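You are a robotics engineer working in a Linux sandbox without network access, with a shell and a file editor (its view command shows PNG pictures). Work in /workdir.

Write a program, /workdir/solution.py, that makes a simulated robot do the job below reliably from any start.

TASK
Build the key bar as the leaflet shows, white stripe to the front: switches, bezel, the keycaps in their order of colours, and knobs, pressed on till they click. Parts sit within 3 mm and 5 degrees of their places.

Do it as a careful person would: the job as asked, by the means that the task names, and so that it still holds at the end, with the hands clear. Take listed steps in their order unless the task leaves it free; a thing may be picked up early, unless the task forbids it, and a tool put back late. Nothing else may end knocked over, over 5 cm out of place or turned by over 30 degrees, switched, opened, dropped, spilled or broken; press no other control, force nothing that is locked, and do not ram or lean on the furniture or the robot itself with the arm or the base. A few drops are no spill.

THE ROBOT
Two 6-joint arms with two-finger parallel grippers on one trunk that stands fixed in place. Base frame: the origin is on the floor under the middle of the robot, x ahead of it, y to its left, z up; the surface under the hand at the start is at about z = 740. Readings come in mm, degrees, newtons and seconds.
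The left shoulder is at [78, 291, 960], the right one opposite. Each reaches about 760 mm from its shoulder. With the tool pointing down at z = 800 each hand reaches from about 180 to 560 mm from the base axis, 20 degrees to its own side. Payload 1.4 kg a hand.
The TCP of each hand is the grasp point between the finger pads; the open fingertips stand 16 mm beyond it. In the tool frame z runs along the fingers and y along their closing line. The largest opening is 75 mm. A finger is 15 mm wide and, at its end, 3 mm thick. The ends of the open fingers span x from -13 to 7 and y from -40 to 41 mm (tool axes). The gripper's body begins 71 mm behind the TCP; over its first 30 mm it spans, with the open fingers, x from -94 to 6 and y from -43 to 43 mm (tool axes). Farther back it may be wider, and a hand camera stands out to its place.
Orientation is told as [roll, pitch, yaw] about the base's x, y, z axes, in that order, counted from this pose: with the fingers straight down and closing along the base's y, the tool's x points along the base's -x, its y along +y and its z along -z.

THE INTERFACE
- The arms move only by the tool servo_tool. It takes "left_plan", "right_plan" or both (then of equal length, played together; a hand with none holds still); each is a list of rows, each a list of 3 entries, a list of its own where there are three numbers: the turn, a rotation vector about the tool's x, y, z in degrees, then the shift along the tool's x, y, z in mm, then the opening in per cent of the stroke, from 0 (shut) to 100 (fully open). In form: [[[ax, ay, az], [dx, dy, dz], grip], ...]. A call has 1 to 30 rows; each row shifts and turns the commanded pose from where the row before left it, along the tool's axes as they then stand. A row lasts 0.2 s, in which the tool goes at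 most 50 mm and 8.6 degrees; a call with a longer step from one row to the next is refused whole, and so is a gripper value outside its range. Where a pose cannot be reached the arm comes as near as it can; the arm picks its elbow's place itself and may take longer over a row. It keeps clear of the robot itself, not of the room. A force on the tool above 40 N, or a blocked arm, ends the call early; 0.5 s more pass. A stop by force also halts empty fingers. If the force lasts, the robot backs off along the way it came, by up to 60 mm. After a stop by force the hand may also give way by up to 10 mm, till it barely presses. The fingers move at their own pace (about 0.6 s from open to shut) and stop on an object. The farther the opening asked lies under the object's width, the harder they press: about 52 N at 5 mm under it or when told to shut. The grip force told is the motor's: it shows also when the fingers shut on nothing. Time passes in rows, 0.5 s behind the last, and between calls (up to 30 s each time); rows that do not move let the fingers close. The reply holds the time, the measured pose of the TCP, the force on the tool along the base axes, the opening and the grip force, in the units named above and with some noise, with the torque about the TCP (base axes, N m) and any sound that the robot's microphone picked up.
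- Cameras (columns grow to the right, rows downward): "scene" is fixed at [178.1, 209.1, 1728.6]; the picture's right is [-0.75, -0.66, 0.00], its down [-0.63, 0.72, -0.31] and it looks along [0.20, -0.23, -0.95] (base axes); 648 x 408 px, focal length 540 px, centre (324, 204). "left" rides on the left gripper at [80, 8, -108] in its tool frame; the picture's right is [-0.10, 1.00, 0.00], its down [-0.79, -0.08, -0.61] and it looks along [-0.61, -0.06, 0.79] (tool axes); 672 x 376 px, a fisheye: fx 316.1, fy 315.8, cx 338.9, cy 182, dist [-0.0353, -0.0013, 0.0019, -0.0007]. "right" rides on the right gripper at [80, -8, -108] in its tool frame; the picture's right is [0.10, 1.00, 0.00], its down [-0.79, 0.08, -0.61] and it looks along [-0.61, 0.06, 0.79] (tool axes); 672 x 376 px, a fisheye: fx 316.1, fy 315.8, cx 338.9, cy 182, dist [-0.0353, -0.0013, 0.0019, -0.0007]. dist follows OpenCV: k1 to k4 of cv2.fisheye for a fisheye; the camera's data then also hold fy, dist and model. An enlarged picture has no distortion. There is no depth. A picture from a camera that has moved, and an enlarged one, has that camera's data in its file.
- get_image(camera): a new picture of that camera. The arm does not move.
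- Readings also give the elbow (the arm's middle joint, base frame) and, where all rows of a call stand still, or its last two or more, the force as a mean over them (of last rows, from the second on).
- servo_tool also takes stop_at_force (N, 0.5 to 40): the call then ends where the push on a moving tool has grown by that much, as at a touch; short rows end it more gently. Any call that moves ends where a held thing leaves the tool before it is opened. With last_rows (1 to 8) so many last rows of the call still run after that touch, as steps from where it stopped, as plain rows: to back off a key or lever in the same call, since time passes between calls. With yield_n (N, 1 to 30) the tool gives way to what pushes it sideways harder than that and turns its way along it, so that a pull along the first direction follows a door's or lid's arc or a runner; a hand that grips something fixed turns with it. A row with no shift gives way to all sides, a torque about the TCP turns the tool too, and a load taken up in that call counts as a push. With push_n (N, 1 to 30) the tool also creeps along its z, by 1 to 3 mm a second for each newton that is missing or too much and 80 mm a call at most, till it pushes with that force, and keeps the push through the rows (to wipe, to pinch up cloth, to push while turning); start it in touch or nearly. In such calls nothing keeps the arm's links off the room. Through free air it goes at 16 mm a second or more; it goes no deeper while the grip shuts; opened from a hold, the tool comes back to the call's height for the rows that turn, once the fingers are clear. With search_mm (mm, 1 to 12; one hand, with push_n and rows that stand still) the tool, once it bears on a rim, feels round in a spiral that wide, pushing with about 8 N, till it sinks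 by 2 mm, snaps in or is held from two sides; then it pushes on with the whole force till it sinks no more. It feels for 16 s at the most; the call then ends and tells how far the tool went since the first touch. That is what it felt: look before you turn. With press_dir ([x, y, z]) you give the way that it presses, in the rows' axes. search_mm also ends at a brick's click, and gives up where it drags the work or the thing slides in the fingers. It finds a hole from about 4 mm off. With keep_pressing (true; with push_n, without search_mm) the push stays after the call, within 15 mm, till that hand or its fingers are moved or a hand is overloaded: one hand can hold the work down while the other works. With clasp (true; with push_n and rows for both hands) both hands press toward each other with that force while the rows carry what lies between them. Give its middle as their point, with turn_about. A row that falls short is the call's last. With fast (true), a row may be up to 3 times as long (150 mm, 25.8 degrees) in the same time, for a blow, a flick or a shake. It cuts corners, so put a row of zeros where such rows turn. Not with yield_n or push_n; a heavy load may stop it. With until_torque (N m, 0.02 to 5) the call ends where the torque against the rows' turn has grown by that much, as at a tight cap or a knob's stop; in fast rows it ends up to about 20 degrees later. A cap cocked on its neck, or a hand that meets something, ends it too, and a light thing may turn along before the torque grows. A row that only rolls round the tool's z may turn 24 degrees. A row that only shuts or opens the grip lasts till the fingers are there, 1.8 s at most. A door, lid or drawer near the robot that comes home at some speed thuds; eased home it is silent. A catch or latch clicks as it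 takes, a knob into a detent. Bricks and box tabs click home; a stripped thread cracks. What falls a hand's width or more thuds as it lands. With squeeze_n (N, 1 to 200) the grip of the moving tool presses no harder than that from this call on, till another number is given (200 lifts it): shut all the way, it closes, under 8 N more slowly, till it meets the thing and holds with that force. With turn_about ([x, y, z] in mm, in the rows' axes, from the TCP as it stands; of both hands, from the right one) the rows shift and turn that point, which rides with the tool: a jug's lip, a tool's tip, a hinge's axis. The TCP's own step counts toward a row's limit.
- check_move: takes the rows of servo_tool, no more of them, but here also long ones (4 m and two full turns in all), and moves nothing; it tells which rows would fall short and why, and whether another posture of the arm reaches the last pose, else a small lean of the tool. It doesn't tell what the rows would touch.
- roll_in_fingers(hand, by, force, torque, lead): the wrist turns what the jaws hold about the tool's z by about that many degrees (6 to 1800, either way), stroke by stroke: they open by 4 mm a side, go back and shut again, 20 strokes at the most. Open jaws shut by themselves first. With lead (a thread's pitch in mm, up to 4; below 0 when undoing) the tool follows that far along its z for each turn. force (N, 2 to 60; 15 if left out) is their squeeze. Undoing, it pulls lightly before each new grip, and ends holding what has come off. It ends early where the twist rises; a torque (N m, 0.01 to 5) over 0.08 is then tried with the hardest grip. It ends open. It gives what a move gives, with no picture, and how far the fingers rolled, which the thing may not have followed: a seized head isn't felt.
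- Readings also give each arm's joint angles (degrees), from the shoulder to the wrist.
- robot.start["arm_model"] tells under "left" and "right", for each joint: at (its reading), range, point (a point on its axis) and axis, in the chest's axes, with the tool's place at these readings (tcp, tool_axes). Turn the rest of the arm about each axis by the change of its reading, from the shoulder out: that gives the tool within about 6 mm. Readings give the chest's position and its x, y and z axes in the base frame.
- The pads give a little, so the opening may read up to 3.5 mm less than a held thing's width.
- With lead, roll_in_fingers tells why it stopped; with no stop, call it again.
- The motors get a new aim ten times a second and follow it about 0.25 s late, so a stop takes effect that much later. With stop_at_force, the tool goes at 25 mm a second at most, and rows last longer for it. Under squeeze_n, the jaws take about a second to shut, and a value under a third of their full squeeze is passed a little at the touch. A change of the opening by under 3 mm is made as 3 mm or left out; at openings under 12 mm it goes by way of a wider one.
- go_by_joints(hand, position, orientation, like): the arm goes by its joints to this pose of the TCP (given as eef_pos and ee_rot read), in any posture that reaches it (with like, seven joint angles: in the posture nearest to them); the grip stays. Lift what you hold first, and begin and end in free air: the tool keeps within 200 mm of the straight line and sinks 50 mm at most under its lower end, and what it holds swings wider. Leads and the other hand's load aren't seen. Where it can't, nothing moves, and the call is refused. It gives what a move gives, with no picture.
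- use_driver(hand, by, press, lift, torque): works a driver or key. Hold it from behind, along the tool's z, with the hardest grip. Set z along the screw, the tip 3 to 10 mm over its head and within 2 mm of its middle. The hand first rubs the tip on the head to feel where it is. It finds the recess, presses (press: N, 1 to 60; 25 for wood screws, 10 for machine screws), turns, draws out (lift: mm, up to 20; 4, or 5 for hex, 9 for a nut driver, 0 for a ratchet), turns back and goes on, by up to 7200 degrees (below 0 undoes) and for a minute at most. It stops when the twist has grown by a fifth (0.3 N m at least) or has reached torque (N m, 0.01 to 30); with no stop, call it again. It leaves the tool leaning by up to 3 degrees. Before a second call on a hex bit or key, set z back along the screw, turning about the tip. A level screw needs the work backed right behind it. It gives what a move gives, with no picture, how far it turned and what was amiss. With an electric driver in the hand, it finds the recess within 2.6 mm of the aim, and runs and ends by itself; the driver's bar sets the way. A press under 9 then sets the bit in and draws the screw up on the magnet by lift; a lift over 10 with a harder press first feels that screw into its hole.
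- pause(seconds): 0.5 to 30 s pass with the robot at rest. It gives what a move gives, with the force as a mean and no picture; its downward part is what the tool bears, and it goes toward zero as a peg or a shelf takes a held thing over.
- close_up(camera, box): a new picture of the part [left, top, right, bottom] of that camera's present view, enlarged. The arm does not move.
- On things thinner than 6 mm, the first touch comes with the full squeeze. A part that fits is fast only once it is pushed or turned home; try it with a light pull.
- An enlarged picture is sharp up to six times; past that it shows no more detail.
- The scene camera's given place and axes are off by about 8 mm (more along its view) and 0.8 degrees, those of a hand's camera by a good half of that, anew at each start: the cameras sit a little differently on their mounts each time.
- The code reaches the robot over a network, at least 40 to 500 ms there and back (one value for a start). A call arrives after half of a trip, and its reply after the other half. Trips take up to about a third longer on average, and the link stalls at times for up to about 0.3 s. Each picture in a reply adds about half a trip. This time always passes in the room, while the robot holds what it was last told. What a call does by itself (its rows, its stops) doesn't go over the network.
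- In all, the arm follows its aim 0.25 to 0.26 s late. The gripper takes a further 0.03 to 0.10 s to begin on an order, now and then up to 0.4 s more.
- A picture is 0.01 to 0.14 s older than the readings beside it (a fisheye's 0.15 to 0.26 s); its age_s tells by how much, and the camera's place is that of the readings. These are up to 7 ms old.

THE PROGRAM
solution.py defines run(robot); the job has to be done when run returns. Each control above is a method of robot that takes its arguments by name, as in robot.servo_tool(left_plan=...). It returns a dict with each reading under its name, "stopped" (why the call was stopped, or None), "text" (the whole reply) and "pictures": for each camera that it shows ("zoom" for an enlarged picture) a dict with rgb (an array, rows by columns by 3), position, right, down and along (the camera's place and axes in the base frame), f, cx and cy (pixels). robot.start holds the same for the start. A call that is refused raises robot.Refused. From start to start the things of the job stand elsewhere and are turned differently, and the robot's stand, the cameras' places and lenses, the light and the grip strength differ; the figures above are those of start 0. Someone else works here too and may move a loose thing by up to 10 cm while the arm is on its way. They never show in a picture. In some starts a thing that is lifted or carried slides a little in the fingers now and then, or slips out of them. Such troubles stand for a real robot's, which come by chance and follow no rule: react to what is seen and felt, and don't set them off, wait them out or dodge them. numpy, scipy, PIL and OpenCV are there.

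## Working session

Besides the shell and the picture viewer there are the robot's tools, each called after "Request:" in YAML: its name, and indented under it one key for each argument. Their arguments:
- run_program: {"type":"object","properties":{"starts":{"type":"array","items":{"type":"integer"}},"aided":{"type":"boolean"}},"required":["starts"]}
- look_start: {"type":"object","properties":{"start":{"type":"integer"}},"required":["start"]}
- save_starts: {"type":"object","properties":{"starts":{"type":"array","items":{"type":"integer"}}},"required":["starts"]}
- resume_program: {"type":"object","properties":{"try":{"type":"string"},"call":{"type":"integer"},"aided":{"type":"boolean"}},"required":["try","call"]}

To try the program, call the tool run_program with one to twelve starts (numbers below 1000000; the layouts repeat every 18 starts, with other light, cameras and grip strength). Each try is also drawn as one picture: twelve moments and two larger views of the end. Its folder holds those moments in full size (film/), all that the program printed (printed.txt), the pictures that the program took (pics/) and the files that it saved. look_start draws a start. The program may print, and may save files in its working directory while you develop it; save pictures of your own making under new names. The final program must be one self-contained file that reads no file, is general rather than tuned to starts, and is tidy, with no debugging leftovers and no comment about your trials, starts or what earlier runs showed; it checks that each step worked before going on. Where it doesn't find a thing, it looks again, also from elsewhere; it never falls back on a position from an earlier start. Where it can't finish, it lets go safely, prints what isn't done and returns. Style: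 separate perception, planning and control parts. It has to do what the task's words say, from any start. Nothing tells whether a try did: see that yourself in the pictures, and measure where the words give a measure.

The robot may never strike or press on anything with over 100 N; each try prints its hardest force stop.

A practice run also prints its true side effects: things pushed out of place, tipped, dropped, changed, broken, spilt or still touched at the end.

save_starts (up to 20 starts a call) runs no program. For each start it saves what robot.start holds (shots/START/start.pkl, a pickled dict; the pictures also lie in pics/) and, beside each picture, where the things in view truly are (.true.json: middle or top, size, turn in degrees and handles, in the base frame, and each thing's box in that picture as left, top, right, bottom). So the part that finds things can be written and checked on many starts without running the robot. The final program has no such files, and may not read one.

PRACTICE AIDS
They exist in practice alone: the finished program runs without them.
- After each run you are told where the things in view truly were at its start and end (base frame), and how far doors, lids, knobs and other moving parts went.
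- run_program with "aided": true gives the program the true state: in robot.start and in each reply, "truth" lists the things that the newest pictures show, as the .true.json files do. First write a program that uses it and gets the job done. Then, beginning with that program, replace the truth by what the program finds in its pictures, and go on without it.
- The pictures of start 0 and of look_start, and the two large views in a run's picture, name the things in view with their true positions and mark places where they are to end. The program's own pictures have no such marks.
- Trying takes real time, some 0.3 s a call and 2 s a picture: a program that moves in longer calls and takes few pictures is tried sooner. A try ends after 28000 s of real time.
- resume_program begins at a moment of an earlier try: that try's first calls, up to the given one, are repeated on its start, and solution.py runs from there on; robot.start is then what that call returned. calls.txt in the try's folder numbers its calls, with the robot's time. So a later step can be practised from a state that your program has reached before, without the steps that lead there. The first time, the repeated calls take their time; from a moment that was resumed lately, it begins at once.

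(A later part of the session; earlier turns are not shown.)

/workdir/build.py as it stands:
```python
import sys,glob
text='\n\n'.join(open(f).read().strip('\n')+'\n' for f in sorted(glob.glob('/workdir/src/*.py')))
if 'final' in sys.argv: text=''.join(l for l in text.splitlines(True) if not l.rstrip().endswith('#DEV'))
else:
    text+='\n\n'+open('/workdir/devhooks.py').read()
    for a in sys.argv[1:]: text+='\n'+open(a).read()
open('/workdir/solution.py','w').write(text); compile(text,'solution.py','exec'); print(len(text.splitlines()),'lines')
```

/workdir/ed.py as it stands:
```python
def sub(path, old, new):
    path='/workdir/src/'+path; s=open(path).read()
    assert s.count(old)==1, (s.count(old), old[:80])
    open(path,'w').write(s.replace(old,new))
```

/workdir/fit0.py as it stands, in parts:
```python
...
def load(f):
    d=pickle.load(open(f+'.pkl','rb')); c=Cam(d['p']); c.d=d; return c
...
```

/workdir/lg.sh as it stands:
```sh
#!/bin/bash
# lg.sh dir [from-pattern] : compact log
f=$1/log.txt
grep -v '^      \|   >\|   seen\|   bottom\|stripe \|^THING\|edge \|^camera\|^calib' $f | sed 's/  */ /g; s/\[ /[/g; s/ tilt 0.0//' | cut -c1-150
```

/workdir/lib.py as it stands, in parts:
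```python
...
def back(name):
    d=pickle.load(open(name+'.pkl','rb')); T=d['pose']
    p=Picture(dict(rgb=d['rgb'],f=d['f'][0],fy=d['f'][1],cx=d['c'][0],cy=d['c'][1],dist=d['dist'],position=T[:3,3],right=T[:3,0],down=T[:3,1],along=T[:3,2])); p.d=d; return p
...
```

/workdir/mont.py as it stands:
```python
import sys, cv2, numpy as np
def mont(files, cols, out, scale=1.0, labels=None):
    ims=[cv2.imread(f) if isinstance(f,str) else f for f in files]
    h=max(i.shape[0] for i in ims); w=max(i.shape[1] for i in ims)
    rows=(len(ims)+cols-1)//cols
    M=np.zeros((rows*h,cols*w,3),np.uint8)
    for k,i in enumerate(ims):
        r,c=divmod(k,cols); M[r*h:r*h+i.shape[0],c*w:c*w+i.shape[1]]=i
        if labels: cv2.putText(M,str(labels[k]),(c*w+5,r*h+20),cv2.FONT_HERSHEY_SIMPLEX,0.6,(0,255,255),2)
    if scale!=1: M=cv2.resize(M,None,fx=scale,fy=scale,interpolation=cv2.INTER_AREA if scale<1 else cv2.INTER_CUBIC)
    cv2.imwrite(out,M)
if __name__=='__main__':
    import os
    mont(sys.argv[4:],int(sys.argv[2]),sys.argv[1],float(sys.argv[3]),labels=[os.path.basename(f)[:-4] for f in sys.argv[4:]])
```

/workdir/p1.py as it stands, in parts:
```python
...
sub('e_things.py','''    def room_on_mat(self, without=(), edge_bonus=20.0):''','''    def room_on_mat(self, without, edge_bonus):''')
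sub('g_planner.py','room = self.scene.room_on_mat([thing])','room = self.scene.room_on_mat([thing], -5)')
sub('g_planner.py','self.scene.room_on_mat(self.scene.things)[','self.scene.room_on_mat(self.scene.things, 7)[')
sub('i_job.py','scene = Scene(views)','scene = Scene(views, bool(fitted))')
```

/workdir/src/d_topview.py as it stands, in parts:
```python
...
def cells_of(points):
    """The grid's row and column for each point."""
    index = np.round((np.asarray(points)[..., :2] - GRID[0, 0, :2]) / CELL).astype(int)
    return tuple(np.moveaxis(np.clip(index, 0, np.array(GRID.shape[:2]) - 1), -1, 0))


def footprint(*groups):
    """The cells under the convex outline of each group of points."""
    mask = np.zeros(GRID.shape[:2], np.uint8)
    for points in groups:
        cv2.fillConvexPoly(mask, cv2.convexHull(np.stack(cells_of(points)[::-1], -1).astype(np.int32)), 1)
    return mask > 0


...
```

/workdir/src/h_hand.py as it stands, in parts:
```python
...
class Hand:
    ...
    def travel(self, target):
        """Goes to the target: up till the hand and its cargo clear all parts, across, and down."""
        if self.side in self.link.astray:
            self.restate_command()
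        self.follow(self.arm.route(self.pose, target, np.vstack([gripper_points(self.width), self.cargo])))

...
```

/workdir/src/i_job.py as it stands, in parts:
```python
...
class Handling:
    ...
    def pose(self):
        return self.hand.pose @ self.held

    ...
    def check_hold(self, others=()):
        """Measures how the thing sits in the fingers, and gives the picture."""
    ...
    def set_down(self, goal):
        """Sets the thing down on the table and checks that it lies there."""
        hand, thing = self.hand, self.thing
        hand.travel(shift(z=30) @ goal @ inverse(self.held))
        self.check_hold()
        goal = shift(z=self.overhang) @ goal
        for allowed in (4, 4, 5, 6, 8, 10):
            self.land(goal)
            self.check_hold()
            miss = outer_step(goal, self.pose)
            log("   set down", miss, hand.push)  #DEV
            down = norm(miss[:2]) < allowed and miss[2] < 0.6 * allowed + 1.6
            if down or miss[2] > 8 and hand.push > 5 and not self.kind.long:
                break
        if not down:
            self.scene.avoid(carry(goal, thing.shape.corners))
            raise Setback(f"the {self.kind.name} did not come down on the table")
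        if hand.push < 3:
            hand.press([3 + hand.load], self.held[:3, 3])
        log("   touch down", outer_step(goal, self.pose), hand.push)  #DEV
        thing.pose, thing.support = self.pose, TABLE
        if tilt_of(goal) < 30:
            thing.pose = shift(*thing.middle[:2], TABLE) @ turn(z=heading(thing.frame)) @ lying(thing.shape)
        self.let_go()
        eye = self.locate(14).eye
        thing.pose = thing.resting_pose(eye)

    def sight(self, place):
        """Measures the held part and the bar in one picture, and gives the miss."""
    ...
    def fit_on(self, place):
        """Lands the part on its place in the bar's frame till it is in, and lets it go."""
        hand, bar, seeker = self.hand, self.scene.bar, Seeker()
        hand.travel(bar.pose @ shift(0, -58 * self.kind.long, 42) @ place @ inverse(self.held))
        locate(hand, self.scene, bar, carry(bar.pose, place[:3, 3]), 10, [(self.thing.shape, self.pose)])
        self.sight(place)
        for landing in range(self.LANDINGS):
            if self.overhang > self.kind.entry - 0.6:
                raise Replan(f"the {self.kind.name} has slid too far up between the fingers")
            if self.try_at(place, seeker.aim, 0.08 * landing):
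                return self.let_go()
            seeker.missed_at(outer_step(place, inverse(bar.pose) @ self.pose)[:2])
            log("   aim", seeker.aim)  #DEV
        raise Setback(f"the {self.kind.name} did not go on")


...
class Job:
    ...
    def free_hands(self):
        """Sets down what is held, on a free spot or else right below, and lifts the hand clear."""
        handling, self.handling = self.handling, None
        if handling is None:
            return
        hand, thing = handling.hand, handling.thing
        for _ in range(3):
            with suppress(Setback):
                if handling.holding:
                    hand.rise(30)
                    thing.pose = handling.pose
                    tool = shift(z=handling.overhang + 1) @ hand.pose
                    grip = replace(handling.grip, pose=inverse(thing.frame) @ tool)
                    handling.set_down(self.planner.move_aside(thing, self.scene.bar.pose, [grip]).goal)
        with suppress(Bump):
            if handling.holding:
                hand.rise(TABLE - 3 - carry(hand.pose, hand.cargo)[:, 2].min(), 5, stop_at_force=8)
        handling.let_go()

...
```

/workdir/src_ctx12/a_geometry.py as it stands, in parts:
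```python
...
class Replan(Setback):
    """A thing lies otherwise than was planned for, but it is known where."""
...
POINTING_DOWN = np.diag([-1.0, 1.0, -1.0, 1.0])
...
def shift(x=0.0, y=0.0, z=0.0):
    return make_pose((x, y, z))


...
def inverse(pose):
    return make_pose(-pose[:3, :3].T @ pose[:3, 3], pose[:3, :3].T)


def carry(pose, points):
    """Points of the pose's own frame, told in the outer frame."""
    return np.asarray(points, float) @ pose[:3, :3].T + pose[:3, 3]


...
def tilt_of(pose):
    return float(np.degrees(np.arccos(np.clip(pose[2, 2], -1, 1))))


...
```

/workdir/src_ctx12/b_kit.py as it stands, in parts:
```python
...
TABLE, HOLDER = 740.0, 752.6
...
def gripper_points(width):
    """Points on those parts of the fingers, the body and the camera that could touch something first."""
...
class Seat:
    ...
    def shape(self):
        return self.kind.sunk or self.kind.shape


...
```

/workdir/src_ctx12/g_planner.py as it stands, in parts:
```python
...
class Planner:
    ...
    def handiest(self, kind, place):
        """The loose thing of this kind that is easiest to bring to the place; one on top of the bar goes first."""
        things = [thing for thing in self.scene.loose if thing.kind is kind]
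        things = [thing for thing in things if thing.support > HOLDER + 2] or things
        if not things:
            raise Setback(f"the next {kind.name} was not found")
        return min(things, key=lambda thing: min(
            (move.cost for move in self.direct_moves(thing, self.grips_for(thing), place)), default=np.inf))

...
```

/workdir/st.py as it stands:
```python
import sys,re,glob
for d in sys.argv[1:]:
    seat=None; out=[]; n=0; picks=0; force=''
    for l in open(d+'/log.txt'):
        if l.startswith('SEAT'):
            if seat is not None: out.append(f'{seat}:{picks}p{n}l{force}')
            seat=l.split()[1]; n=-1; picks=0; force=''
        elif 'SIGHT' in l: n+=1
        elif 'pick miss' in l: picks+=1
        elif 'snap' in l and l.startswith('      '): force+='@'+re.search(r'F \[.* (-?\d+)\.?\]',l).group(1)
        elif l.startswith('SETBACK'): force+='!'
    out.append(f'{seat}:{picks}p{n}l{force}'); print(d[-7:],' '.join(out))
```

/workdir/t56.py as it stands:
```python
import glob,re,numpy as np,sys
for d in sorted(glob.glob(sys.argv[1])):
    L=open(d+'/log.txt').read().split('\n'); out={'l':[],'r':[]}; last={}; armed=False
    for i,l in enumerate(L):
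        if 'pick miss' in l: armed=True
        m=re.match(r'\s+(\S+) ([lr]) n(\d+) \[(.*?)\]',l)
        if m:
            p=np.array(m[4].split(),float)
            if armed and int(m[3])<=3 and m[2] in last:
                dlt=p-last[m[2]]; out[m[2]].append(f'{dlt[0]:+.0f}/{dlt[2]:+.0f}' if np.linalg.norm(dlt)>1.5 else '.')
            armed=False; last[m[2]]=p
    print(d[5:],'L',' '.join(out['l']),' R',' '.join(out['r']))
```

```bash
cd /workdir && python3 t56.py 'runs/051_start*'; python3 st.py runs/051_start{103,70,81,74,78,83,68}; for s in 77 79 82; do echo == $s; ./lg.sh runs/051_start$s | grep -B12 -m1 SETBACK; done
```

```text
051_start103 L . . . . . . . . .  R . . . . . . . . . +1/+1 . .
051_start68 L . . . . . . . . .  R . . . . . . . . . . .
051_start70 L -0/-1 . . . . . . . . . . . .  R +0/+1 . . . . . . -1/-0 .
051_start74 L . . . . . . . .  R . . . . . . . . . .
051_start77 L +1/+1 .  R .
051_start78 L . . . . . . . . . .  R . . . . . . . . . . .
051_start79 L . . . . . .  R 
051_start81 L . . +0/-1 . . . .  R . . . . . . . +2/+1 . . . . . . . .
051_start82 L .  R 
051_start83 L . . . . . . . . .  R . . . . . . . .
051_start84 L   R 
051_start85 L . . . .  R 
tart103 0:2p3l@7 1:1p3l@11 2:1p6l@12 3:1p2l@11 4:1p3l@13 5:0p-1l! 5:4p1l@5 6:6p3l 7:2p1l@12 8:3p2l@24 9:1p4l@13 10:2p1l@19 11:1p1l@24 12:1p1l@17 13:4p2l@18 14:5p1l@4
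start70 0:1p2l@11 1:1p1l@13 2:1p1l@12 3:1p2l@14 4:2p4l@12 5:1p2l@12 6:4p3l 7:2p1l@25 8:4p1l@24 9:3p1l@18 10:2p1l@20 11:1p1l@8 12:3p3l@20 13:1p5l@19 14:2p3l@6
start81 0:1p3l@14 1:4p2l@12 2:2p3l@12 3:4p3l@12 4:4p2l@12 5:9p2l@5 6:4p3l 7:2p3l@19 8:1p2l@25 9:1p2l@20 10:2p2l@13 11:2p1l@26 12:2p1l@19 13:1p2l@20 14:3p1l@21
start74 0:2p3l@12 1:2p1l@13 2:2p2l@12 3:1p3l@14 4:1p1l@12 5:2p2l@8 6:2p3l 7:1p4l@18 8:2p1l@19 9:1p1l@20 10:1p1l@19 11:1p1l@19 12:4p1l@14 13:1p8l@19 14:4p3l@27
start78 0:3p1l@12 1:2p2l@13 2:2p2l@14 3:1p4l@14 4:2p2l@12 5:2p2l@12 6:3p2l 7:1p1l@13 8:1p1l@20 9:1p1l@19 10:3p1l@20 11:2p2l@20 12:1p1l@17 13:4p2l@20 14:5p4l@21
start83 0:1p2l@13 1:1p2l@13 2:1p1l@14 3:1p3l@14 4:1p3l@9 5:1p2l@5 6:3p2l 7:1p3l@11 8:3p2l@13 9:2p1l@20 10:1p2l@18 11:1p2l@20 12:3p1l@18 13:3p2l@5 14:0p-1l! 14:6p1l@18
start68 0:1p1l@14 1:2p1l@7 2:2p4l@13 3:1p1l@7 4:1p4l@15 5:1p2l@12 6:2p3l 7:2p1l@17 8:2p1l@15 9:1p1l@19 10:1p1l@19 11:5p1l@14 12:1p2l@13 13:2p1l@19 14:4p1l@18
== 77
 held [-0.2 -0.07 -0.02 0.55 -0.02 0.58] 0.95 43 
 held [0.07 -0.03 -5.49 0.29 -4.91 0.46] 0.97 45 SLID
 held [-0.01 -0. 0.02 -0.04 0.07 -0.04] 1.0 46 
 set down [-0.27 -0.95 0.32 -0.38 -0.13 0.08] 0.1
 touch down [0.18 -1.4 0.34 -0.47 -0.24 0.07] 1.6
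 located yellow keycap [1.53 -0.19 2.39 0.05 -0.28 -0.07] 1.0 78
PLAN 4.7 stage [424. 20. 760.] yaw -90.0
TAKE case [532.19 12.57 760. ] yaw -107.9 right x 0 tilt 30 joints [30.55 66.13 56.42 35.07 70.28 -37.4 ]
 rivals [-218.43 -221.28 -37.32 -75.53]
 located case [0. 0. 0. 0. 0. 0.] 0.0 0
 rivals [-261.03 -135.1 -186.66 -152.21]
 located case [0. 0. 0. 0. 0. 0.] 0.0 0
SETBACK the case is not where it was
== 79
 held [-0.02 -0.04 0.13 0.05 -0.2 -0.25] 0.81 65 
 bar 0.98 283 SIGHT [-0.12 -0.14 1.28 0.22 -0.33 -0.03] F 7.9
 inspect switch [-0.38 0. 0.8 -0.24 0.51 0.05] 0.99 138 bar 0.94
SEAT 5 switch 201.2
PLAN 6.6 stage [422.9 196. 746.76] yaw 0.0 tilt 24.0
TAKE switch [395.53 246.47 748.01] yaw -120.2 tilt 86.2 left x 0 tilt -10 joints [21.95 38.69 110.48 35.55 99. -69.64]
 located switch [0.82 3.84 -0.71 12.85 -2.58 0.45] 0.8 84
 located switch [-0.5 -1.61 0.26 1.02 -0.63 0. ] 0.81 89
 pick miss [2.6 1.49 -0.89 -0.24 -0.02 -0.09]
 hoist short -0.3
 held [-0.1 -0.2 0.09 -0.27 -0.79 -0.46] 0.62 46 
 held [0.03 0.09 -0.04 0.09 -0.08 -0.06] 0.19 15 
SETBACK the switch does not sit in the fingers as it should
== 82
TAKE case [479.12 161.43 760. ] yaw 159.7 left x 0 tilt 0 joints [19.17 61.45 65.57 54.41 89.92 -1.16]
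 rivals [0.72 0.8 0.7 0.57]
 located case [-0.97 -1.3 -1.45 -0.09 -0.03 -0.11] 0.95 757
 located case [-0.48 0.94 -0.84 0.04 -0.03 0.11] 0.92 629
 pick miss [1.63 -0.83 3.36 -0.09 -0.29 -0.27]
 located case [0.43 -0.15 0.62 -0.12 -0.06 -0.02] 0.95 636
 pick miss [-0.28 -0.19 2.26 -0.06 -0.19 -0.25]
 located case [-0.24 -0.09 -0.13 -0.11 0.1 0.01] 0.96 637
 pick miss [0.05 -0.39 0.97 -0.06 -0.19 -0.26]
 hoist short 10.2
 held [-0.32 0.08 0.18 0.11 0.07 0.26] 0.93 568 
 held [-0.3 0.12 0.25 0.22 0.03 0.21] 0.87 532 
SETBACK the left arm stopped in row 6 (left hand): the held thing left the tool; the commanded pose is now the measured one
```

```bash
cd /workdir && grep -B14 -m1 SETBACK runs/051_start77/log.txt | grep '>' ; grep -B14 -m1 SETBACK runs/051_start79/log.txt | grep '>'; grep -A40 -m1 SETBACK runs/051_start77/log.txt | grep -m3 "THING"; grep "THING case" runs/051_start77/log.txt; grep -A25 -m1 SETBACK runs/051_start79/log.txt | cut -c1-200 | grep -v "  File\|^    [a-z~]" | head -24
A=$(grep -B14 -m1 SETBACK runs/051_start77/log.txt | grep '>' | tail -2 | awk '{print "runs/051_start77/"$2".jpg"}'); B=$(grep -B14 -m1 SETBACK runs/051_start79/log.txt | grep '>' | tail -3 | awk '{print "runs/051_start79/"$2".jpg"}'); python3 mont.py view/a.png 3 0.7 $A $B
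```

```text
   > 100_locate
   > 101_locate
   > 102_locate
   > 140_locate
   > 141_locate
   > 142_held
   > 143_held
THING case [532.19  12.57 760.  ] yaw -107.9 tilt 0.0 740.0
THING case [593.61 -46.14 760.  ] yaw -105.0 tilt 0.0 740.0
SETBACK the switch does not sit in the fingers as it should
      222.4 l n3 [402.9 191.1 814.1] F [ 1.  0. -3.] w 14.6 
      223.8 l n3 [404.  190.8 841.5] F [-0.  1. -1.] w 14.6 
      225.2 l n3 [406.1 190.7 871.4] F [ 0.  1. -3.] w 14.6 
      230.4 l n25 [405.5 188.9 785.6] F [ 1. -0. -0.] w 14.6 ["stopped in row 20 (left hand): the force on the tool changed by as much as was asked; the commanded pose now lies on the row's line, as f
      231.4 l n2 [405.5 188.9 785.6] F [0. 0. 1.] w 24.6 
      232.6 l n3 [404.5 191.  819.9] F [ 1. -1. -2.] w 24.6 
      233.9 l n4 [403.6 193.  872.4] F [ 1. -1. -2.] w 0.2 
      237.7 l n12 [303.7 256.  976.3] F [-2.  0. -1.] w 0.2 
   > 144_view
   seen [325.25 235.25] 740.0 case -> case 0.86 1078 0
   > 145_seen
   seen [516.59 -41.62] 740.0 yellow keycap -> yellow keycap 1.0 88 1
   > 146_seen
   seen [316.7  38.6] 740.0 blue keycap -> blue keycap 1.0 101 1
   > 147_seen
   seen [769.25 405.5 ] 740.0 blue keycap -> blue keycap 0.71 42 11
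   > 148_seen
   seen [565.25 -31.  ] 740.0 orange keycap -> orange keycap 1.0 91 0
   > 149_seen
   seen [484.19  38.29] 740.0 red keycap -> red keycap 1.0 89 0
   > 150_seen
   seen [532.8   25.72] 740.0 green keycap -> green keycap 1.0 90 0
   > 151_seen
```

View /workdir/view/a.png

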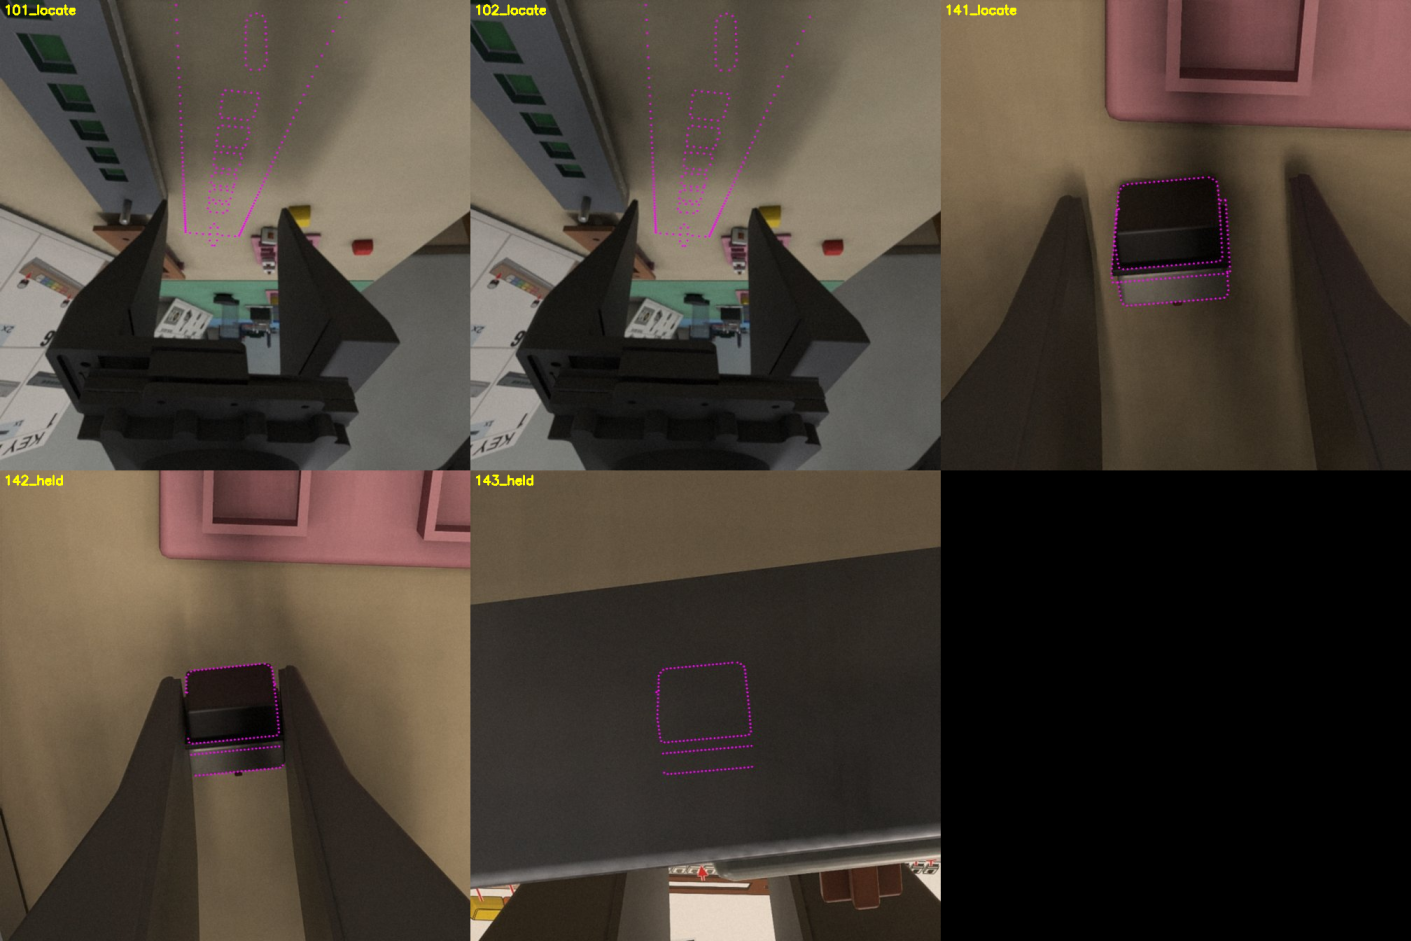

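```bash
cd /workdir && grep -n -A32 "^def gripper_shape" src/b_kit.py; grep -B16 -m1 SETBACK runs/051_start79/log.txt | cut -c1-200; grep THING runs/051_start79/log.txt | head -16; grep calibration runs/051_start79/log.txt; python3 - <<'EOF'
exec(open('/workdir/lib.py').read())
p=back('runs/051_start79/143_held'); T=p.d['tool']; print('tool',T[:3,3],'tilt',tilt_of(T@POINTING_DOWN),'eye',p.eye); print(T)
pts=carry(T,gripper_points(14.6)); print(pts[np.argsort(pts[:,2])[:5]])
EOF
```

```text
124:def gripper_shape(width):
125-    """In the tool's frame, with the fingers that far apart."""
126-    outline = [(-36.1, 0, -20), (-4, 0, 16), (7, 0, 16), (7, 2.4, 16.25), (7, 3, 15), (7, 7.65, -11), (7, 15.6, -30)]
127-    waist = [(7, 0, -11), (7, 7.65, -11), (-28, 0, -11), (-28, 7.65, -11)]
128-    tip = [(-4, 0, 16), (7, 0, 16), (7, 3, 16), (-4, 3, 16)]
129-    root = [(7, 0, -56), (7, 27, -56), (-85, 0, -45), (-85, 27, -56)]
130-    shape = Shape().add_body([rectangle(105, 150, z, -45) for z in (-56, -140)])
131-    for side in (-1, 1):
132-        edge, lower, upper = ((np.array(points) + (0, width / 2, 0)) * (1, side, 1)
133-                              for points in (outline, tip + waist, waist + root))
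134-        shape.add_line(edge[::-side], (1, 0, 0), closed=False).add_body([lower]).add_body([upper])
135-    return shape
136-
137-
138-def gripper_points(width):
139-    """Points on those parts of the fingers, the body and the camera that could touch something first."""
140-    depths = np.array([16, 12, 8, 3, -3, -11, -20, -30])
141-    backs, thicknesses = -4 - (16 - depths) * 0.89, np.interp(-depths, (-16, 11, 30), (3, 7.65, 15.6))
142-    finger = np.vstack([lattice(np.linspace(back, 7, 3), (width / 2, width / 2 + thickness), [depth])
143-                        for depth, back, thickness in zip(depths, backs, thicknesses)])
144-    body = np.vstack([lattice([back], np.linspace(-45, 45, 7), [depth])
145-                      for back, depth in ((-58, -40), (-70, -50), (-82, -56), (-94, -57), (-94, -75))])
146-    camera = carry(shift(80, 0, -108) @ turn(y=-37.6), lattice((-12, 12), (-22, -8, 8, 22), (-24, 0)))
147-    return np.vstack([finger, finger * (1, -1, 1), body, camera])
148-
149-
150-@dataclass
151-class Hold:
152-    """A pair of faces to grip: where along x, at which turns about z, how wide, and between which heights.
153-    A final hold also serves to put the part in its place. The fingers open wider by the play.
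154-    A finger in a slot keeps to the camera's side by the leeway, and may land that much aside and deeper."""
155-    x: float
156-    turns: tuple
      209.4 l n5 [393.5 237.1 793.3] F [0. 1. 2.] w 27.6 
   located switch [ 0.82  3.84 -0.71 12.85 -2.58  0.45] 0.8 84
   > 140_locate
      212.3 l n10 [395.4 241.6 762.9] F [ 0.  0. -0.] w 27.6 
      trim [ 2.12  0.14 -0.79] [-0.67  1.6  -1.45]
   located switch [-0.5  -1.61  0.26  1.02 -0.63  0.  ] 0.81 89
   > 141_locate
   pick miss [ 2.6   1.49 -0.89 -0.24 -0.02 -0.09]
      213.9 l n1 [395.3 241.5 762.9] F [ 0. -1.  0.] w 14.9 
      215.1 l n3 [397.8 240.6 794.8] F [ 0. -1. -0.] w 14.9 
   hoist short -0.3
   held [-0.1  -0.2   0.09 -0.27 -0.79 -0.46] 0.62 46 
   > 142_held
      220.8 l n24 [402.5 191.1 787.5] F [-3.  1. 10.] w 14.8 
   held [ 0.03  0.09 -0.04  0.09 -0.08 -0.06] 0.19 15 
   > 143_held
SETBACK the switch does not sit in the fingers as it should
THING blue keycap [313.73  37.73 740.  ] yaw -62.0 tilt 0.0 740.0
THING red keycap [481.74  36.41 740.  ] yaw -80.8 tilt 0.0 740.0
THING yellow keycap [514.45 -42.67 740.  ] yaw -64.7 tilt 0.0 740.0
THING green keycap [529.49  23.52 740.  ] yaw -33.9 tilt 0.0 740.0
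THING orange keycap [563.66 -32.24 740.  ] yaw -171.3 tilt 0.0 740.0
THING switch [415.14 311.38 752.3 ] yaw -8.6 tilt 0.0 752.6
THING white keycap [ 445.53 -156.3   740.  ] yaw -107.4 tilt 0.0 740.0
THING switch [418.46 347.77 752.3 ] yaw -98.8 tilt 0.0 752.6
THING switch [450.46 306.13 752.3 ] yaw -8.9 tilt 0.0 752.6
THING switch [456.01 341.8  752.3 ] yaw -8.8 tilt 0.0 752.6
THING knob [415.42  39.68 740.  ] yaw 178.0 tilt 0.0 740.0
THING switch [442.15 269.88 752.3 ] yaw -98.8 tilt 0.0 752.6
THING knob [645.36 -85.82 740.  ] yaw -163.2 tilt 0.0 740.0
THING bezel [552.16 305.32 752.6 ] yaw -95.4 tilt 0.0 752.6
THING switch [395.53 246.47 748.01] yaw -120.2 tilt 86.2 740.0
THING case [318.21 236.52 760.  ] yaw -90.3 tilt 0.0 740.0
calibration left [-0.04  2.37 -1.56  1.97 -0.16 -1.56  2.8   3.3   0.71 -0.11 -1.33] 44 [1.35 0.85 0.93 0.48 0.55 0.21]
calibration right [ 0.61  1.91 -0.56 -1.37 -0.64 -3.06 -2.81 -3.31  4.37  0.35 -1.44] 44 [1.35 0.85 0.93 0.48 0.55 0.21]
tool [407.15 195.86 781.23] tilt 65.03477572035057 eye [277.68 200.57 752.16]
[[ -0.42  -0.     0.91 407.15]
 [  0.01   1.     0.01 195.86]
 [ -0.91   0.01  -0.42 781.23]
 [  0.     0.     0.     1.  ]]
[[254.77 173.64 737.15]
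 [254.71 187.64 737.26]
 [254.65 203.64 737.4 ]
 [254.6  217.64 737.51]
 [278.19 173.69 742.4 ]]
```

```bash
cd /workdir && sed -n 150,248p src/b_kit.py; grep -h "TAKE switch" runs/04[478]_start*/log.txt runs/051_start*/log.txt | grep -v "tilt 0.0 [lr]" | awk '{print}' | cut -c1-110 | head -30
```

```text
@dataclass
class Hold:
    """A pair of faces to grip: where along x, at which turns about z, how wide, and between which heights.
    A final hold also serves to put the part in its place. The fingers open wider by the play.
    A finger in a slot keeps to the camera's side by the leeway, and may land that much aside and deeper."""
    x: float
    turns: tuple
    width: float
    heights: tuple
    final: bool = True
    play: float = 13.0
    cost: float = 0.0
    leeway: float = 0.0


@dataclass(eq=False)
class Kind:
    """A kind of part.

    It looks the same after each period of a turn about z, and can also lie tipped by the given angles.
    Over its seat it comes to rest at the height `perch` if it misses, is safely in below `entry` and within
    `snug` of the bar's midline, and waits to be pressed home at `proud`.
    It may look otherwise `on_holder` and when it is `sunk` in its seat, and may have one `hue` all over.
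    """
    name: str
    shape: Shape
    period: float
    holds: list
    tipped: tuple = ()
    perch: float = 0.0
    entry: float = 0.0
    proud: float = 0.0
    snug: float = 2.2
    on_holder: Shape = None
    sunk: Shape = None
    hue: str = None

    @property
    def long(self):
        return self.period == 180

    @property
    def round(self):
        return self.period < 90

    @property
    def askew(self):
        """Turns that cover the ways in which it can lie propped on something."""
        if self.long:
            return [turn(x=roll) for roll in (-30, -15, 15, 30)] + [turn(y=pitch) for pitch in (-7, 7)]
        spins = [0] if self.round else (-30, 0, 30)
        return [turn(y=tip) @ turn(z=spin) for tip in range(25, 170, 23) for spin in spins]

    def shape_on(self, support):
        return self.on_holder if self.on_holder and support > TABLE + 1 else self.shape


QUARTERS = (0, 90, 180, 270)
CASE = Kind("case", case_shape(False), 180,
            [Hold(x, (0, 180), BAR_WIDTH, (-14, 0), x == 0, cost=abs(x) / 50) for x in (0, -25, 25)]
            + [Hold(x, (90, 270), 6, (3, 16), False, cost=0.5) for x in SHAFTS])
BEZEL = Kind("bezel", bezel_shape((0.3, -1, -0.2), 5.3), 180,
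             [Hold(0, (0, 180), BAR_WIDTH, (1.5, 6))]
             + [Hold(x, (90, 270), 43.4, (0.8, 6), False, cost=0.5, leeway=3.5) for x in (-80.3, 80.3)],
             perch=17, entry=15, proud=1.2, on_holder=bezel_shape(ANY_CHANGE, 6))
SWITCH = Kind("switch", switch_shape(False), 90, [Hold(0, QUARTERS, 14.55, (2.8, 6.5))], (78, 97, 143),
              perch=5, entry=3.6, proud=1.3, on_holder=switch_shape(True), sunk=switch_shape(True))
KNOB = Kind("knob", knob_shape(), 15, [Hold(0, tuple(range(0, 360, 15)), 21.8, (5, 15))], (90, 180),
            perch=10.3, entry=8.5, proud=1.5)
CAPS = {colour: Kind(f"{colour} keycap", cap_shape(cue), 90, [Hold(0, QUARTERS, 18, (2.5, 8))], (95, 180),
                     perch=3.9, entry=2.6, proud=1.3, snug=0.6, hue=colour.replace("white", "grey"))
        for colour, cue in CAP_CUES.items()}


@dataclass(eq=False)
class Seat:
    """The place of one part, in the case's frame."""
    kind: Kind
    pose: np.ndarray

    @property
    def shape(self):
        return self.kind.sunk or self.kind.shape


# The leaflet's steps; with the stripe to the front, the keycaps run from left to right.
SEATS = ([Seat(SWITCH, shift(x)) for x in SOCKETS] + [Seat(BEZEL, shift())]
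         + [Seat(cap, shift(x, 0, 6.6)) for cap, x in zip(CAPS.values(), SOCKETS)]
         + [Seat(KNOB, shift(x, 0, 6.7)) for x in SHAFTS])


def bar_shape(seats):
    """The case with parts on these seats; a switch under its keycap does not show."""
    shape = case_shape(any(seat.kind is BEZEL for seat in seats))
    capped = [seat.pose[0, 3] for seat in seats if seat.kind in CAPS.values()]
    for seat in seats:
        if not (seat.kind is SWITCH and seat.pose[0, 3] in capped):
            shape.add_shape(seat.shape, seat.pose)
    return shape
TAKE switch [392.52 248.33 748.28] yaw 133.1 tilt 93.2 right x 0 tilt 48 joints [ 53.48  73.5   50.15  14.49  
TAKE switch [402.33 215.71 748.86] yaw 155.3 tilt 93.5 right x 0 tilt 40 joints [ 52.05  73.24  47.34  26.74  
TAKE switch [329.82 162.75 749.56] yaw -8.9 tilt 148.3 left x 0 tilt 30 joints [ 31.08  18.8  146.99 -12.93 10
TAKE switch [330.98 160.25 750.05] yaw -15.4 tilt 158.1 left x 0 tilt 40 joints [ 33.14  16.77 156.1  -30.02 1
TAKE switch [403.79 216.21 748.79] yaw 151.8 tilt 93.7 left x 0 tilt -20 joints [ 29.03  47.89  96.85  46.08 1
TAKE switch [521.54 148.57 747.84] yaw -103.1 tilt 78.1 left x 0 tilt 30 joints [ 24.59  62.4   62.85  56.38 1
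TAKE switch [391.51 249.98 748.31] yaw 131.6 tilt 93.6 left x 0 tilt -20 joints [ 25.92  42.82 106.88  40.06 1
TAKE switch [559.08 383.49 751.47] yaw -124.5 tilt 0.8 left x 0 tilt 10 joints [ -7.97  65.35  53.56  54.82  8
TAKE switch [573.18 414.42 751.65] yaw -34.3 tilt 1.1 left x 0 tilt 10 joints [-13.21  73.16  37.89  62.62  97
TAKE switch [572.02 408.56 751.53] yaw -34.8 tilt 0.6 left x 0 tilt 10 joints [-10.46  72.01  40.26  61.77  83
TAKE switch [571.05 410.33 751.71] yaw -123.2 tilt 0.7 left x 0 tilt 10 joints [-12.85  71.68  40.83  61.33  9
TAKE switch [404.52 216.45 748.4 ] yaw 47.2 tilt 94.7 left x 0 tilt -20 joints [ 29.25  47.    98.09  44.86 10
TAKE switch [521.17 147.13 747.69] yaw -111.8 tilt 81.4 left x 0 tilt 40 joints [ 28.3   64.75  60.38  59.04 1
TAKE switch [393.06 248.2  748.3 ] yaw 132.2 tilt 93.5 left x 0 tilt -20 joints [ 25.86  43.19 106.74  39.93 1
TAKE switch [473.3   -9.66 748.04] yaw -21.2 tilt 95.3 right x 0 tilt 48 joints [ 44.98  50.43  96.72   1.41 1
TAKE switch [405.25 212.72 748.76] yaw 153.4 tilt 93.4 left x 0 tilt -20 joints [ 29.38  48.5   95.75  46.59 1
TAKE switch [404.83 214.08 748.91] yaw 155.2 tilt 93.7 left x 0 tilt -20 joints [ 29.32  48.16  95.7   46.99 1
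TAKE switch [484.74 164.4  748.86] yaw 127.3 tilt 99.9 right x 0 tilt 48 joints [ 40.51  79.28  37.87  30.16  
TAKE switch [395.53 246.47 748.01] yaw -120.2 tilt 86.2 left x 0 tilt -10 joints [ 21.95  38.69 110.48  35.55 
TAKE switch [471.4  -13.26 748.13] yaw -36.7 tilt 94.1 right x 0 tilt 48 joints [ 45.17  50.2   96.26   3.26 1
```

```bash
cd /workdir && F=$(for d in runs/048_start* runs/051_start{103,70,81,79,82,77,74,78,83,68}; do ls $d/*_scene.pkl | head -2 | while read f; do n=$(python3 -c "import pickle;print(len(pickle.load(open('$f','rb'))['things']))"); if [ $n -ge 16 ]; then echo $f; break; fi; done; done); echo $F > /tmp/scenes.txt; echo $F | wc -w; time (echo $F | tr ' ' '\n' | OMP_NUM_THREADS=1 OPENBLAS_NUM_THREADS=1 xargs -P2 -I{} sh -c 'python3 plan_test.py {} > /tmp/plan_before_$(echo {} | cut -d/ -f2).txt 2>&1')
```

```text
22
real	3m12.319s
user	5m55.395s
sys	0m11.676s
```

```bash
cd /workdir && cat > /tmp/e.py <<'EOF'
from ed import sub
sub('b_kit.py','''    """Points on those parts of the fingers, the body and the camera that could touch something first."""
''','''    """Points on those parts of the fingers, the body and the camera that could touch something first,
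    and on the camera's line of sight."""
''')
sub('b_kit.py','''    return np.vstack([finger, finger * (1, -1, 1), body, camera])
''','''    sight = np.outer(np.linspace(0.25, 0.85, 7), (80, 0, -108))
    return np.vstack([finger, finger * (1, -1, 1), body, camera, sight])
''')
sub('i_job.py','''    @property
    def overhang(self):
        """How far the fingertips reach below the held thing."""
        lowest = carry(self.hand.pose, gripper_points(self.hand.width))[:, 2].min()
        return max(carry(self.pose, self.thing.shape.corners)[:, 2].min() - lowest, 0.0)
''','''    def overhang(self, pose):
        """How far the hand reaches below the held thing when that has this pose."""
        lowest = carry(pose @ inverse(self.held), gripper_points(self.hand.width))[:, 2].min()
        return max(carry(pose, self.thing.shape.corners)[:, 2].min() - lowest, 0.0)
''')
sub('i_job.py','''        hand.travel(shift(z=30) @ goal @ inverse(self.held))
        self.check_hold()
        goal = shift(z=self.overhang) @ goal
''','''        if self.overhang(goal) > self.overhang(self.pose) + 6:
            raise Replan(f"the {self.kind.name} cannot be set down as planned")
        hand.travel(shift(z=30) @ goal @ inverse(self.held))
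        self.check_hold()
        goal = shift(z=self.overhang(goal)) @ goal
''')
sub('i_job.py','if self.overhang > self.kind.entry - 0.6:','if self.overhang(self.pose) > self.kind.entry - 0.6:')
sub('i_job.py','shift(z=handling.overhang + 1)','shift(z=handling.overhang(thing.pose) + 1)')
EOF
PYTHONPATH=. python3 /tmp/e.py; grep -n overhang src/*.py; time (cat /tmp/scenes.txt | tr ' ' '\n' | OMP_NUM_THREADS=1 OPENBLAS_NUM_THREADS=1 xargs -P2 -I{} sh -c 'python3 plan_test.py {} > /tmp/plan_after_$(echo {} | cut -d/ -f2).txt 2>&1'); for f in /tmp/plan_before_*; do diff <(grep -v '^ t ' $f) <(grep -v '^ t ' ${f/before/after}) > /tmp/d.txt || { echo $f; cut -c1-170 /tmp/d.txt | sed 's/  */ /g' | head -8; }; done; grep -l SETBACK /tmp/plan_*
```

```text
src/i_job.py:167:    def overhang(self, pose):
src/i_job.py:247:        if self.overhang(goal) > self.overhang(self.pose) + 6:
src/i_job.py:251:        goal = shift(z=self.overhang(goal)) @ goal
src/i_job.py:325:            if self.overhang(self.pose) > self.kind.entry - 0.6:
src/i_job.py:476:                    tool = shift(z=handling.overhang(thing.pose) + 1) @ hand.pose
/tmp/plan_before_048_start57.txt
21,22c21,22
< knob [ 653.76 -106.11 740. ] yaw -157.2 tilt 0.0 right x 0 tilt 40 roll -4.0 cost 5.1 stage [ 512. -112. 740.] yaw -165.0 tilt 0.0
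< knob [ 512. -112. 740.] yaw -165.0 tilt 0.0 right x 0 tilt 0 roll 93.0 cost 0.0 LAST [390. -70. 766.7] yaw 0.0 tilt 0.0
---
> knob [ 653.76 -106.11 740. ] yaw -157.2 tilt 0.0 right x 0 tilt 40 roll -4.0 cost 5.1 stage [ 512. -112. 740.] yaw -150.0 tilt 0.0
> knob [ 512. -112. 740.] yaw -150.0 tilt 0.0 right x 0 tilt 0 roll 93.0 cost 0.0 LAST [390. -70. 766.7] yaw 15.0 tilt 0.0
/tmp/plan_before_048_start61.txt
8,9c8,9
< switch [393.06 248.2 748.3 ] yaw 132.2 tilt 93.5 left x 0 tilt -20 roll -64.0 cost 7.0 stage [402. 197.1 746.76] yaw -90.0 tilt 24.0
< switch [402. 196. 744.6] yaw -90.0 tilt 0.0 left x 0 tilt 0 roll -66.0 cost 0.0 LAST [319.87 190.43 760. ] yaw -90.9 tilt 0.0
---
> switch [393.06 248.2 748.3 ] yaw 132.2 tilt 93.5 left x 0 tilt -20 roll -64.0 cost 7.0 stage [401.05 195.45 746.76] yaw 30.0 tilt 24.0
> switch [402. 196. 744.6] yaw 30.0 tilt 0.0 left x 0 tilt 0 roll 43.0 cost 0.0 LAST [319.87 190.43 760. ] yaw -90.9 tilt 0.0
/tmp/plan_before_048_start64.txt
20,21c20,21
< knob [639.65 21.69 740. ] yaw -32.7 tilt 0.0 left x 0 tilt 48 roll 7.0 cost 5.4 stage [512. 86. 740.] yaw -30.0 tilt 0.0
< knob [512. 86. 740.] yaw -30.0 tilt 0.0 left x 0 tilt 0 roll -89.0 cost 0.0 LAST [410. 420. 766.7] yaw 180.0 tilt 0.0
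---
> knob [639.65 21.69 740. ] yaw -32.7 tilt 0.0 left x 0 tilt 48 roll 7.0 cost 5.4 stage [512. 86. 740.] yaw -120.0 tilt 0.0
> knob [512. 86. 740.] yaw -120.0 tilt 0.0 left x 0 tilt 0 roll -89.0 cost 0.0 LAST [410. 420. 766.7] yaw 90.0 tilt 0.0
/tmp/plan_before_051_start103.txt
10,11c10,11
< switch [404.83 214.08 748.91] yaw 155.2 tilt 93.7 left x 0 tilt -20 roll -60.0 cost 7.6 stage [400.94 173.72 746.76] yaw 15.0 tilt 24.0
< switch [402. 174. 744.6] yaw 15.0 tilt 0.0 left x 0 tilt 0 roll 32.0 cost 0.7 LAST [390. -37.62 760. ] yaw -90.0 tilt 0.0
---
> switch [404.83 214.08 748.91] yaw 155.2 tilt 93.7 left x 0 tilt -20 roll -60.0 cost 7.6 stage [401.22 173.22 746.76] yaw 45.0 tilt 24.0
> switch [402. 174. 744.6] yaw 45.0 tilt 0.0 left x 0 tilt 0 roll 60.0 cost 0.7 LAST [390. -37.62 760. ] yaw -90.0 tilt 0.0
/tmp/plan_before_051_start78.txt
22,23c22,23
< knob [ 679.05 -154.14 740. ] yaw 179.7 tilt 0.0 right x 0 tilt 40 roll -1.0 cost 5.2 stage [ 534. -156. 740.] yaw -165.0 tilt 0.0
< knob [ 534. -156. 740.] yaw -165.0 tilt 0.0 right x 0 tilt 0 roll 87.0 cost 0.0 LAST [390. -70. 766.7] yaw 0.0 tilt 0.0
---
> knob [ 679.05 -154.14 740. ] yaw 179.7 tilt 0.0 right x 0 tilt 40 roll -1.0 cost 5.2 stage [ 534. -156. 740.] yaw 105.0 tilt 0.0
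> knob [ 534. -156. 740.] yaw 105.0 tilt 0.0 right x 0 tilt 0 roll 87.0 cost 0.0 LAST [390. -70. 766.7] yaw -90.0 tilt 0.0
/tmp/plan_before_051_start79.txt
8,9c8,9
< switch [395.53 246.47 748.01] yaw -120.2 tilt 86.2 left x 0 tilt -10 roll -70.0 cost 6.6 stage [401.22 195.22 746.76] yaw 45.0 tilt 24.0
< switch [402. 196. 744.6] yaw 45.0 tilt 0.0 left x 0 tilt 0 roll 56.0 cost 0.0 LAST [317.94 188.89 760. ] yaw -90.3 tilt 0.0
---
> switch [395.53 246.47 748.01] yaw -120.2 tilt 86.2 left x 0 tilt -10 roll -70.0 cost 6.6 stage [423.72 197.06 746.76] yaw -75.0 tilt 24.0
> switch [424. 196. 744.6] yaw -75.0 tilt 0.0 left x 0 tilt 0 roll -53.0 cost 0.0 LAST [317.94 188.89 760. ] yaw -90.3 tilt 0.0
/tmp/plan_before_051_start81.txt
13,14c13,14
< switch [471.4 -13.26 748.13] yaw -36.7 tilt 94.1 right x 0 tilt 48 roll 46.0 cost 6.8 stage [512.15 -68.54 745.81] yaw 105.0 tilt 12.0
< switch [512. -68. 744.6] yaw 105.0 tilt 0.0 right x 0 tilt 0 roll 98.0 cost 0.3 LAST [ 400. -137.62 760. ] yaw -90.0 tilt 0.0
---
> switch [471.4 -13.26 748.13] yaw -36.7 tilt 94.1 right x 0 tilt 40 roll 47.0 cost 7.5 stage [468.55 -46.95 746.76] yaw 120.0 tilt 24.0
> switch [468. -46. 744.6] yaw 120.0 tilt 0.0 right x 0 tilt 0 roll -82.0 cost 0.0 LAST [ 400. -137.62 760. ] yaw 90.0 tilt 0.0
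/tmp/plan_after_048_start51.txt
/tmp/plan_after_048_start67.txt
/tmp/plan_before_048_start51.txt
/tmp/plan_before_048_start67.txt
real	3m8.411s
user	5m45.003s
sys	0m10.689s
```

```bash
cd /workdir && tail -4 /tmp/plan_after_048_start51.txt | cut -c1-200; tail -2 /tmp/plan_after_048_start67.txt| cut -c1-200; grep THING runs/048_start51/log.txt | head -34 | cut -c1-90; ./lg.sh runs/048_start51 | grep SETBACK
```

```text
  switch         [414.35 314.76 752.3 ] yaw 167.7 tilt 0.0 left x 0 tilt 0 roll -13.0 cost 0.2 LAST [370.    -0.47 760.  ] yaw 90.0 tilt 0.0
  switch         [405.52 278.02 752.3 ] yaw -102.5 tilt 0.0 left x 0 tilt 0 roll -91.0 cost 0.3 LAST [370.   -19.52 760.  ] yaw -90.0 tilt 0.0
  switch         [369.07 287.53 752.3 ] yaw 167.6 tilt 0.0 left x 0 tilt 0 roll -92.0 cost 0.4 LAST [370.   -38.58 760.  ] yaw 180.0 tilt 0.0
SETBACK the next switch was not found
  knob           [490.  64. 740.] yaw -120.0 tilt 0.0 left x 0 tilt 0 roll -86.0 cost 0.0 LAST [390.   90.  766.7] yaw -90.0 tilt 0.0
SETBACK no way was found to move the knob
THING green keycap [365.5 -40.8 740. ] yaw 27.3 tilt 0.0 740.0
THING yellow keycap [274.02 -25.05 740.  ] yaw -94.7 tilt 0.0 740.0
THING knob [448.87 -71.41 740.  ] yaw -129.2 tilt 0.0 740.0
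THING switch [361.28 252.19 752.3 ] yaw -102.3 tilt 0.0 752.6
THING red keycap [ 271.5  -109.04  740.  ] yaw -72.0 tilt 0.0 740.0
THING knob [ 451.43 -162.83  740.  ] yaw 179.6 tilt 0.0 740.0
THING orange keycap [ 329.72 -176.96  740.  ] yaw -170.5 tilt 0.0 740.0
THING switch [377.03 323.02 752.3 ] yaw 167.7 tilt 0.0 752.6
THING blue keycap [ 383.54 -162.89  740.  ] yaw -88.9 tilt 0.0 740.0
THING switch [414.35 314.76 752.3 ] yaw 167.7 tilt 0.0 752.6
THING switch [405.52 278.02 752.3 ] yaw -102.5 tilt 0.0 752.6
THING switch [369.07 287.53 752.3 ] yaw 167.6 tilt 0.0 752.6
THING white keycap [ 439.89 -267.05  740.  ] yaw -93.5 tilt 0.0 740.0
THING bezel [527.   252.09 752.6 ] yaw -78.5 tilt 0.0 752.6
THING knob [ 592.69 -146.44  773.39] yaw -1.0 tilt 42.5 766.0057086641201
THING case [ 525.71 -117.79  760.  ] yaw -90.4 tilt 0.0 740.0
THING green keycap [365.5 -40.8 740. ] yaw 27.3 tilt 0.0 740.0
THING yellow keycap [274.02 -25.05 740.  ] yaw -94.7 tilt 0.0 740.0
THING knob [448.87 -71.41 740.  ] yaw -129.2 tilt 0.0 740.0
THING switch [361.28 252.19 752.3 ] yaw -102.3 tilt 0.0 752.6
THING red keycap [ 271.5  -109.04  740.  ] yaw -72.0 tilt 0.0 740.0
THING knob [ 451.43 -162.83  740.  ] yaw 179.6 tilt 0.0 740.0
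THING orange keycap [ 329.72 -176.96  740.  ] yaw -170.5 tilt 0.0 740.0
THING switch [377.03 323.02 752.3 ] yaw 167.7 tilt 0.0 752.6
THING blue keycap [ 383.54 -162.89  740.  ] yaw -88.9 tilt 0.0 740.0
THING switch [414.35 314.76 752.3 ] yaw 167.7 tilt 0.0 752.6
THING switch [405.52 278.02 752.3 ] yaw -102.5 tilt 0.0 752.6
THING switch [398.62 241.07 752.3 ] yaw -102.5 tilt 0.0 752.6
THING switch [369.07 287.53 752.3 ] yaw 167.6 tilt 0.0 752.6
THING white keycap [ 439.89 -267.05  740.  ] yaw -93.5 tilt 0.0 740.0
THING bezel [527.   252.09 752.6 ] yaw -78.5 tilt 0.0 752.6
THING knob [ 592.69 -146.44  773.39] yaw -1.0 tilt 42.5 766.0057086641201
THING case [ 525.71 -117.79  760.  ] yaw -90.4 tilt 0.0 740.0
THING knob [ 449.41 -159.65  740.  ] yaw -176.9 tilt 0.0 740.0
SETBACK the case cannot be taken as planned
SETBACK the knob is not where it was
```

```bash
cd /workdir && cat > /tmp/e.py <<'EOF'
from ed import sub
sub('g_planner.py','''        things = [thing for thing in things if thing.support > HOLDER + 2] or things
''','''        things = [thing for thing in things if footprint(self.scene.bar.corners)[cells_of(thing.middle)]] or things
''')
EOF
PYTHONPATH=. python3 /tmp/e.py; python3 build.py; awk 'length>120 && !/#DEV/' src/*.py
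```

```text
2539 lines
```

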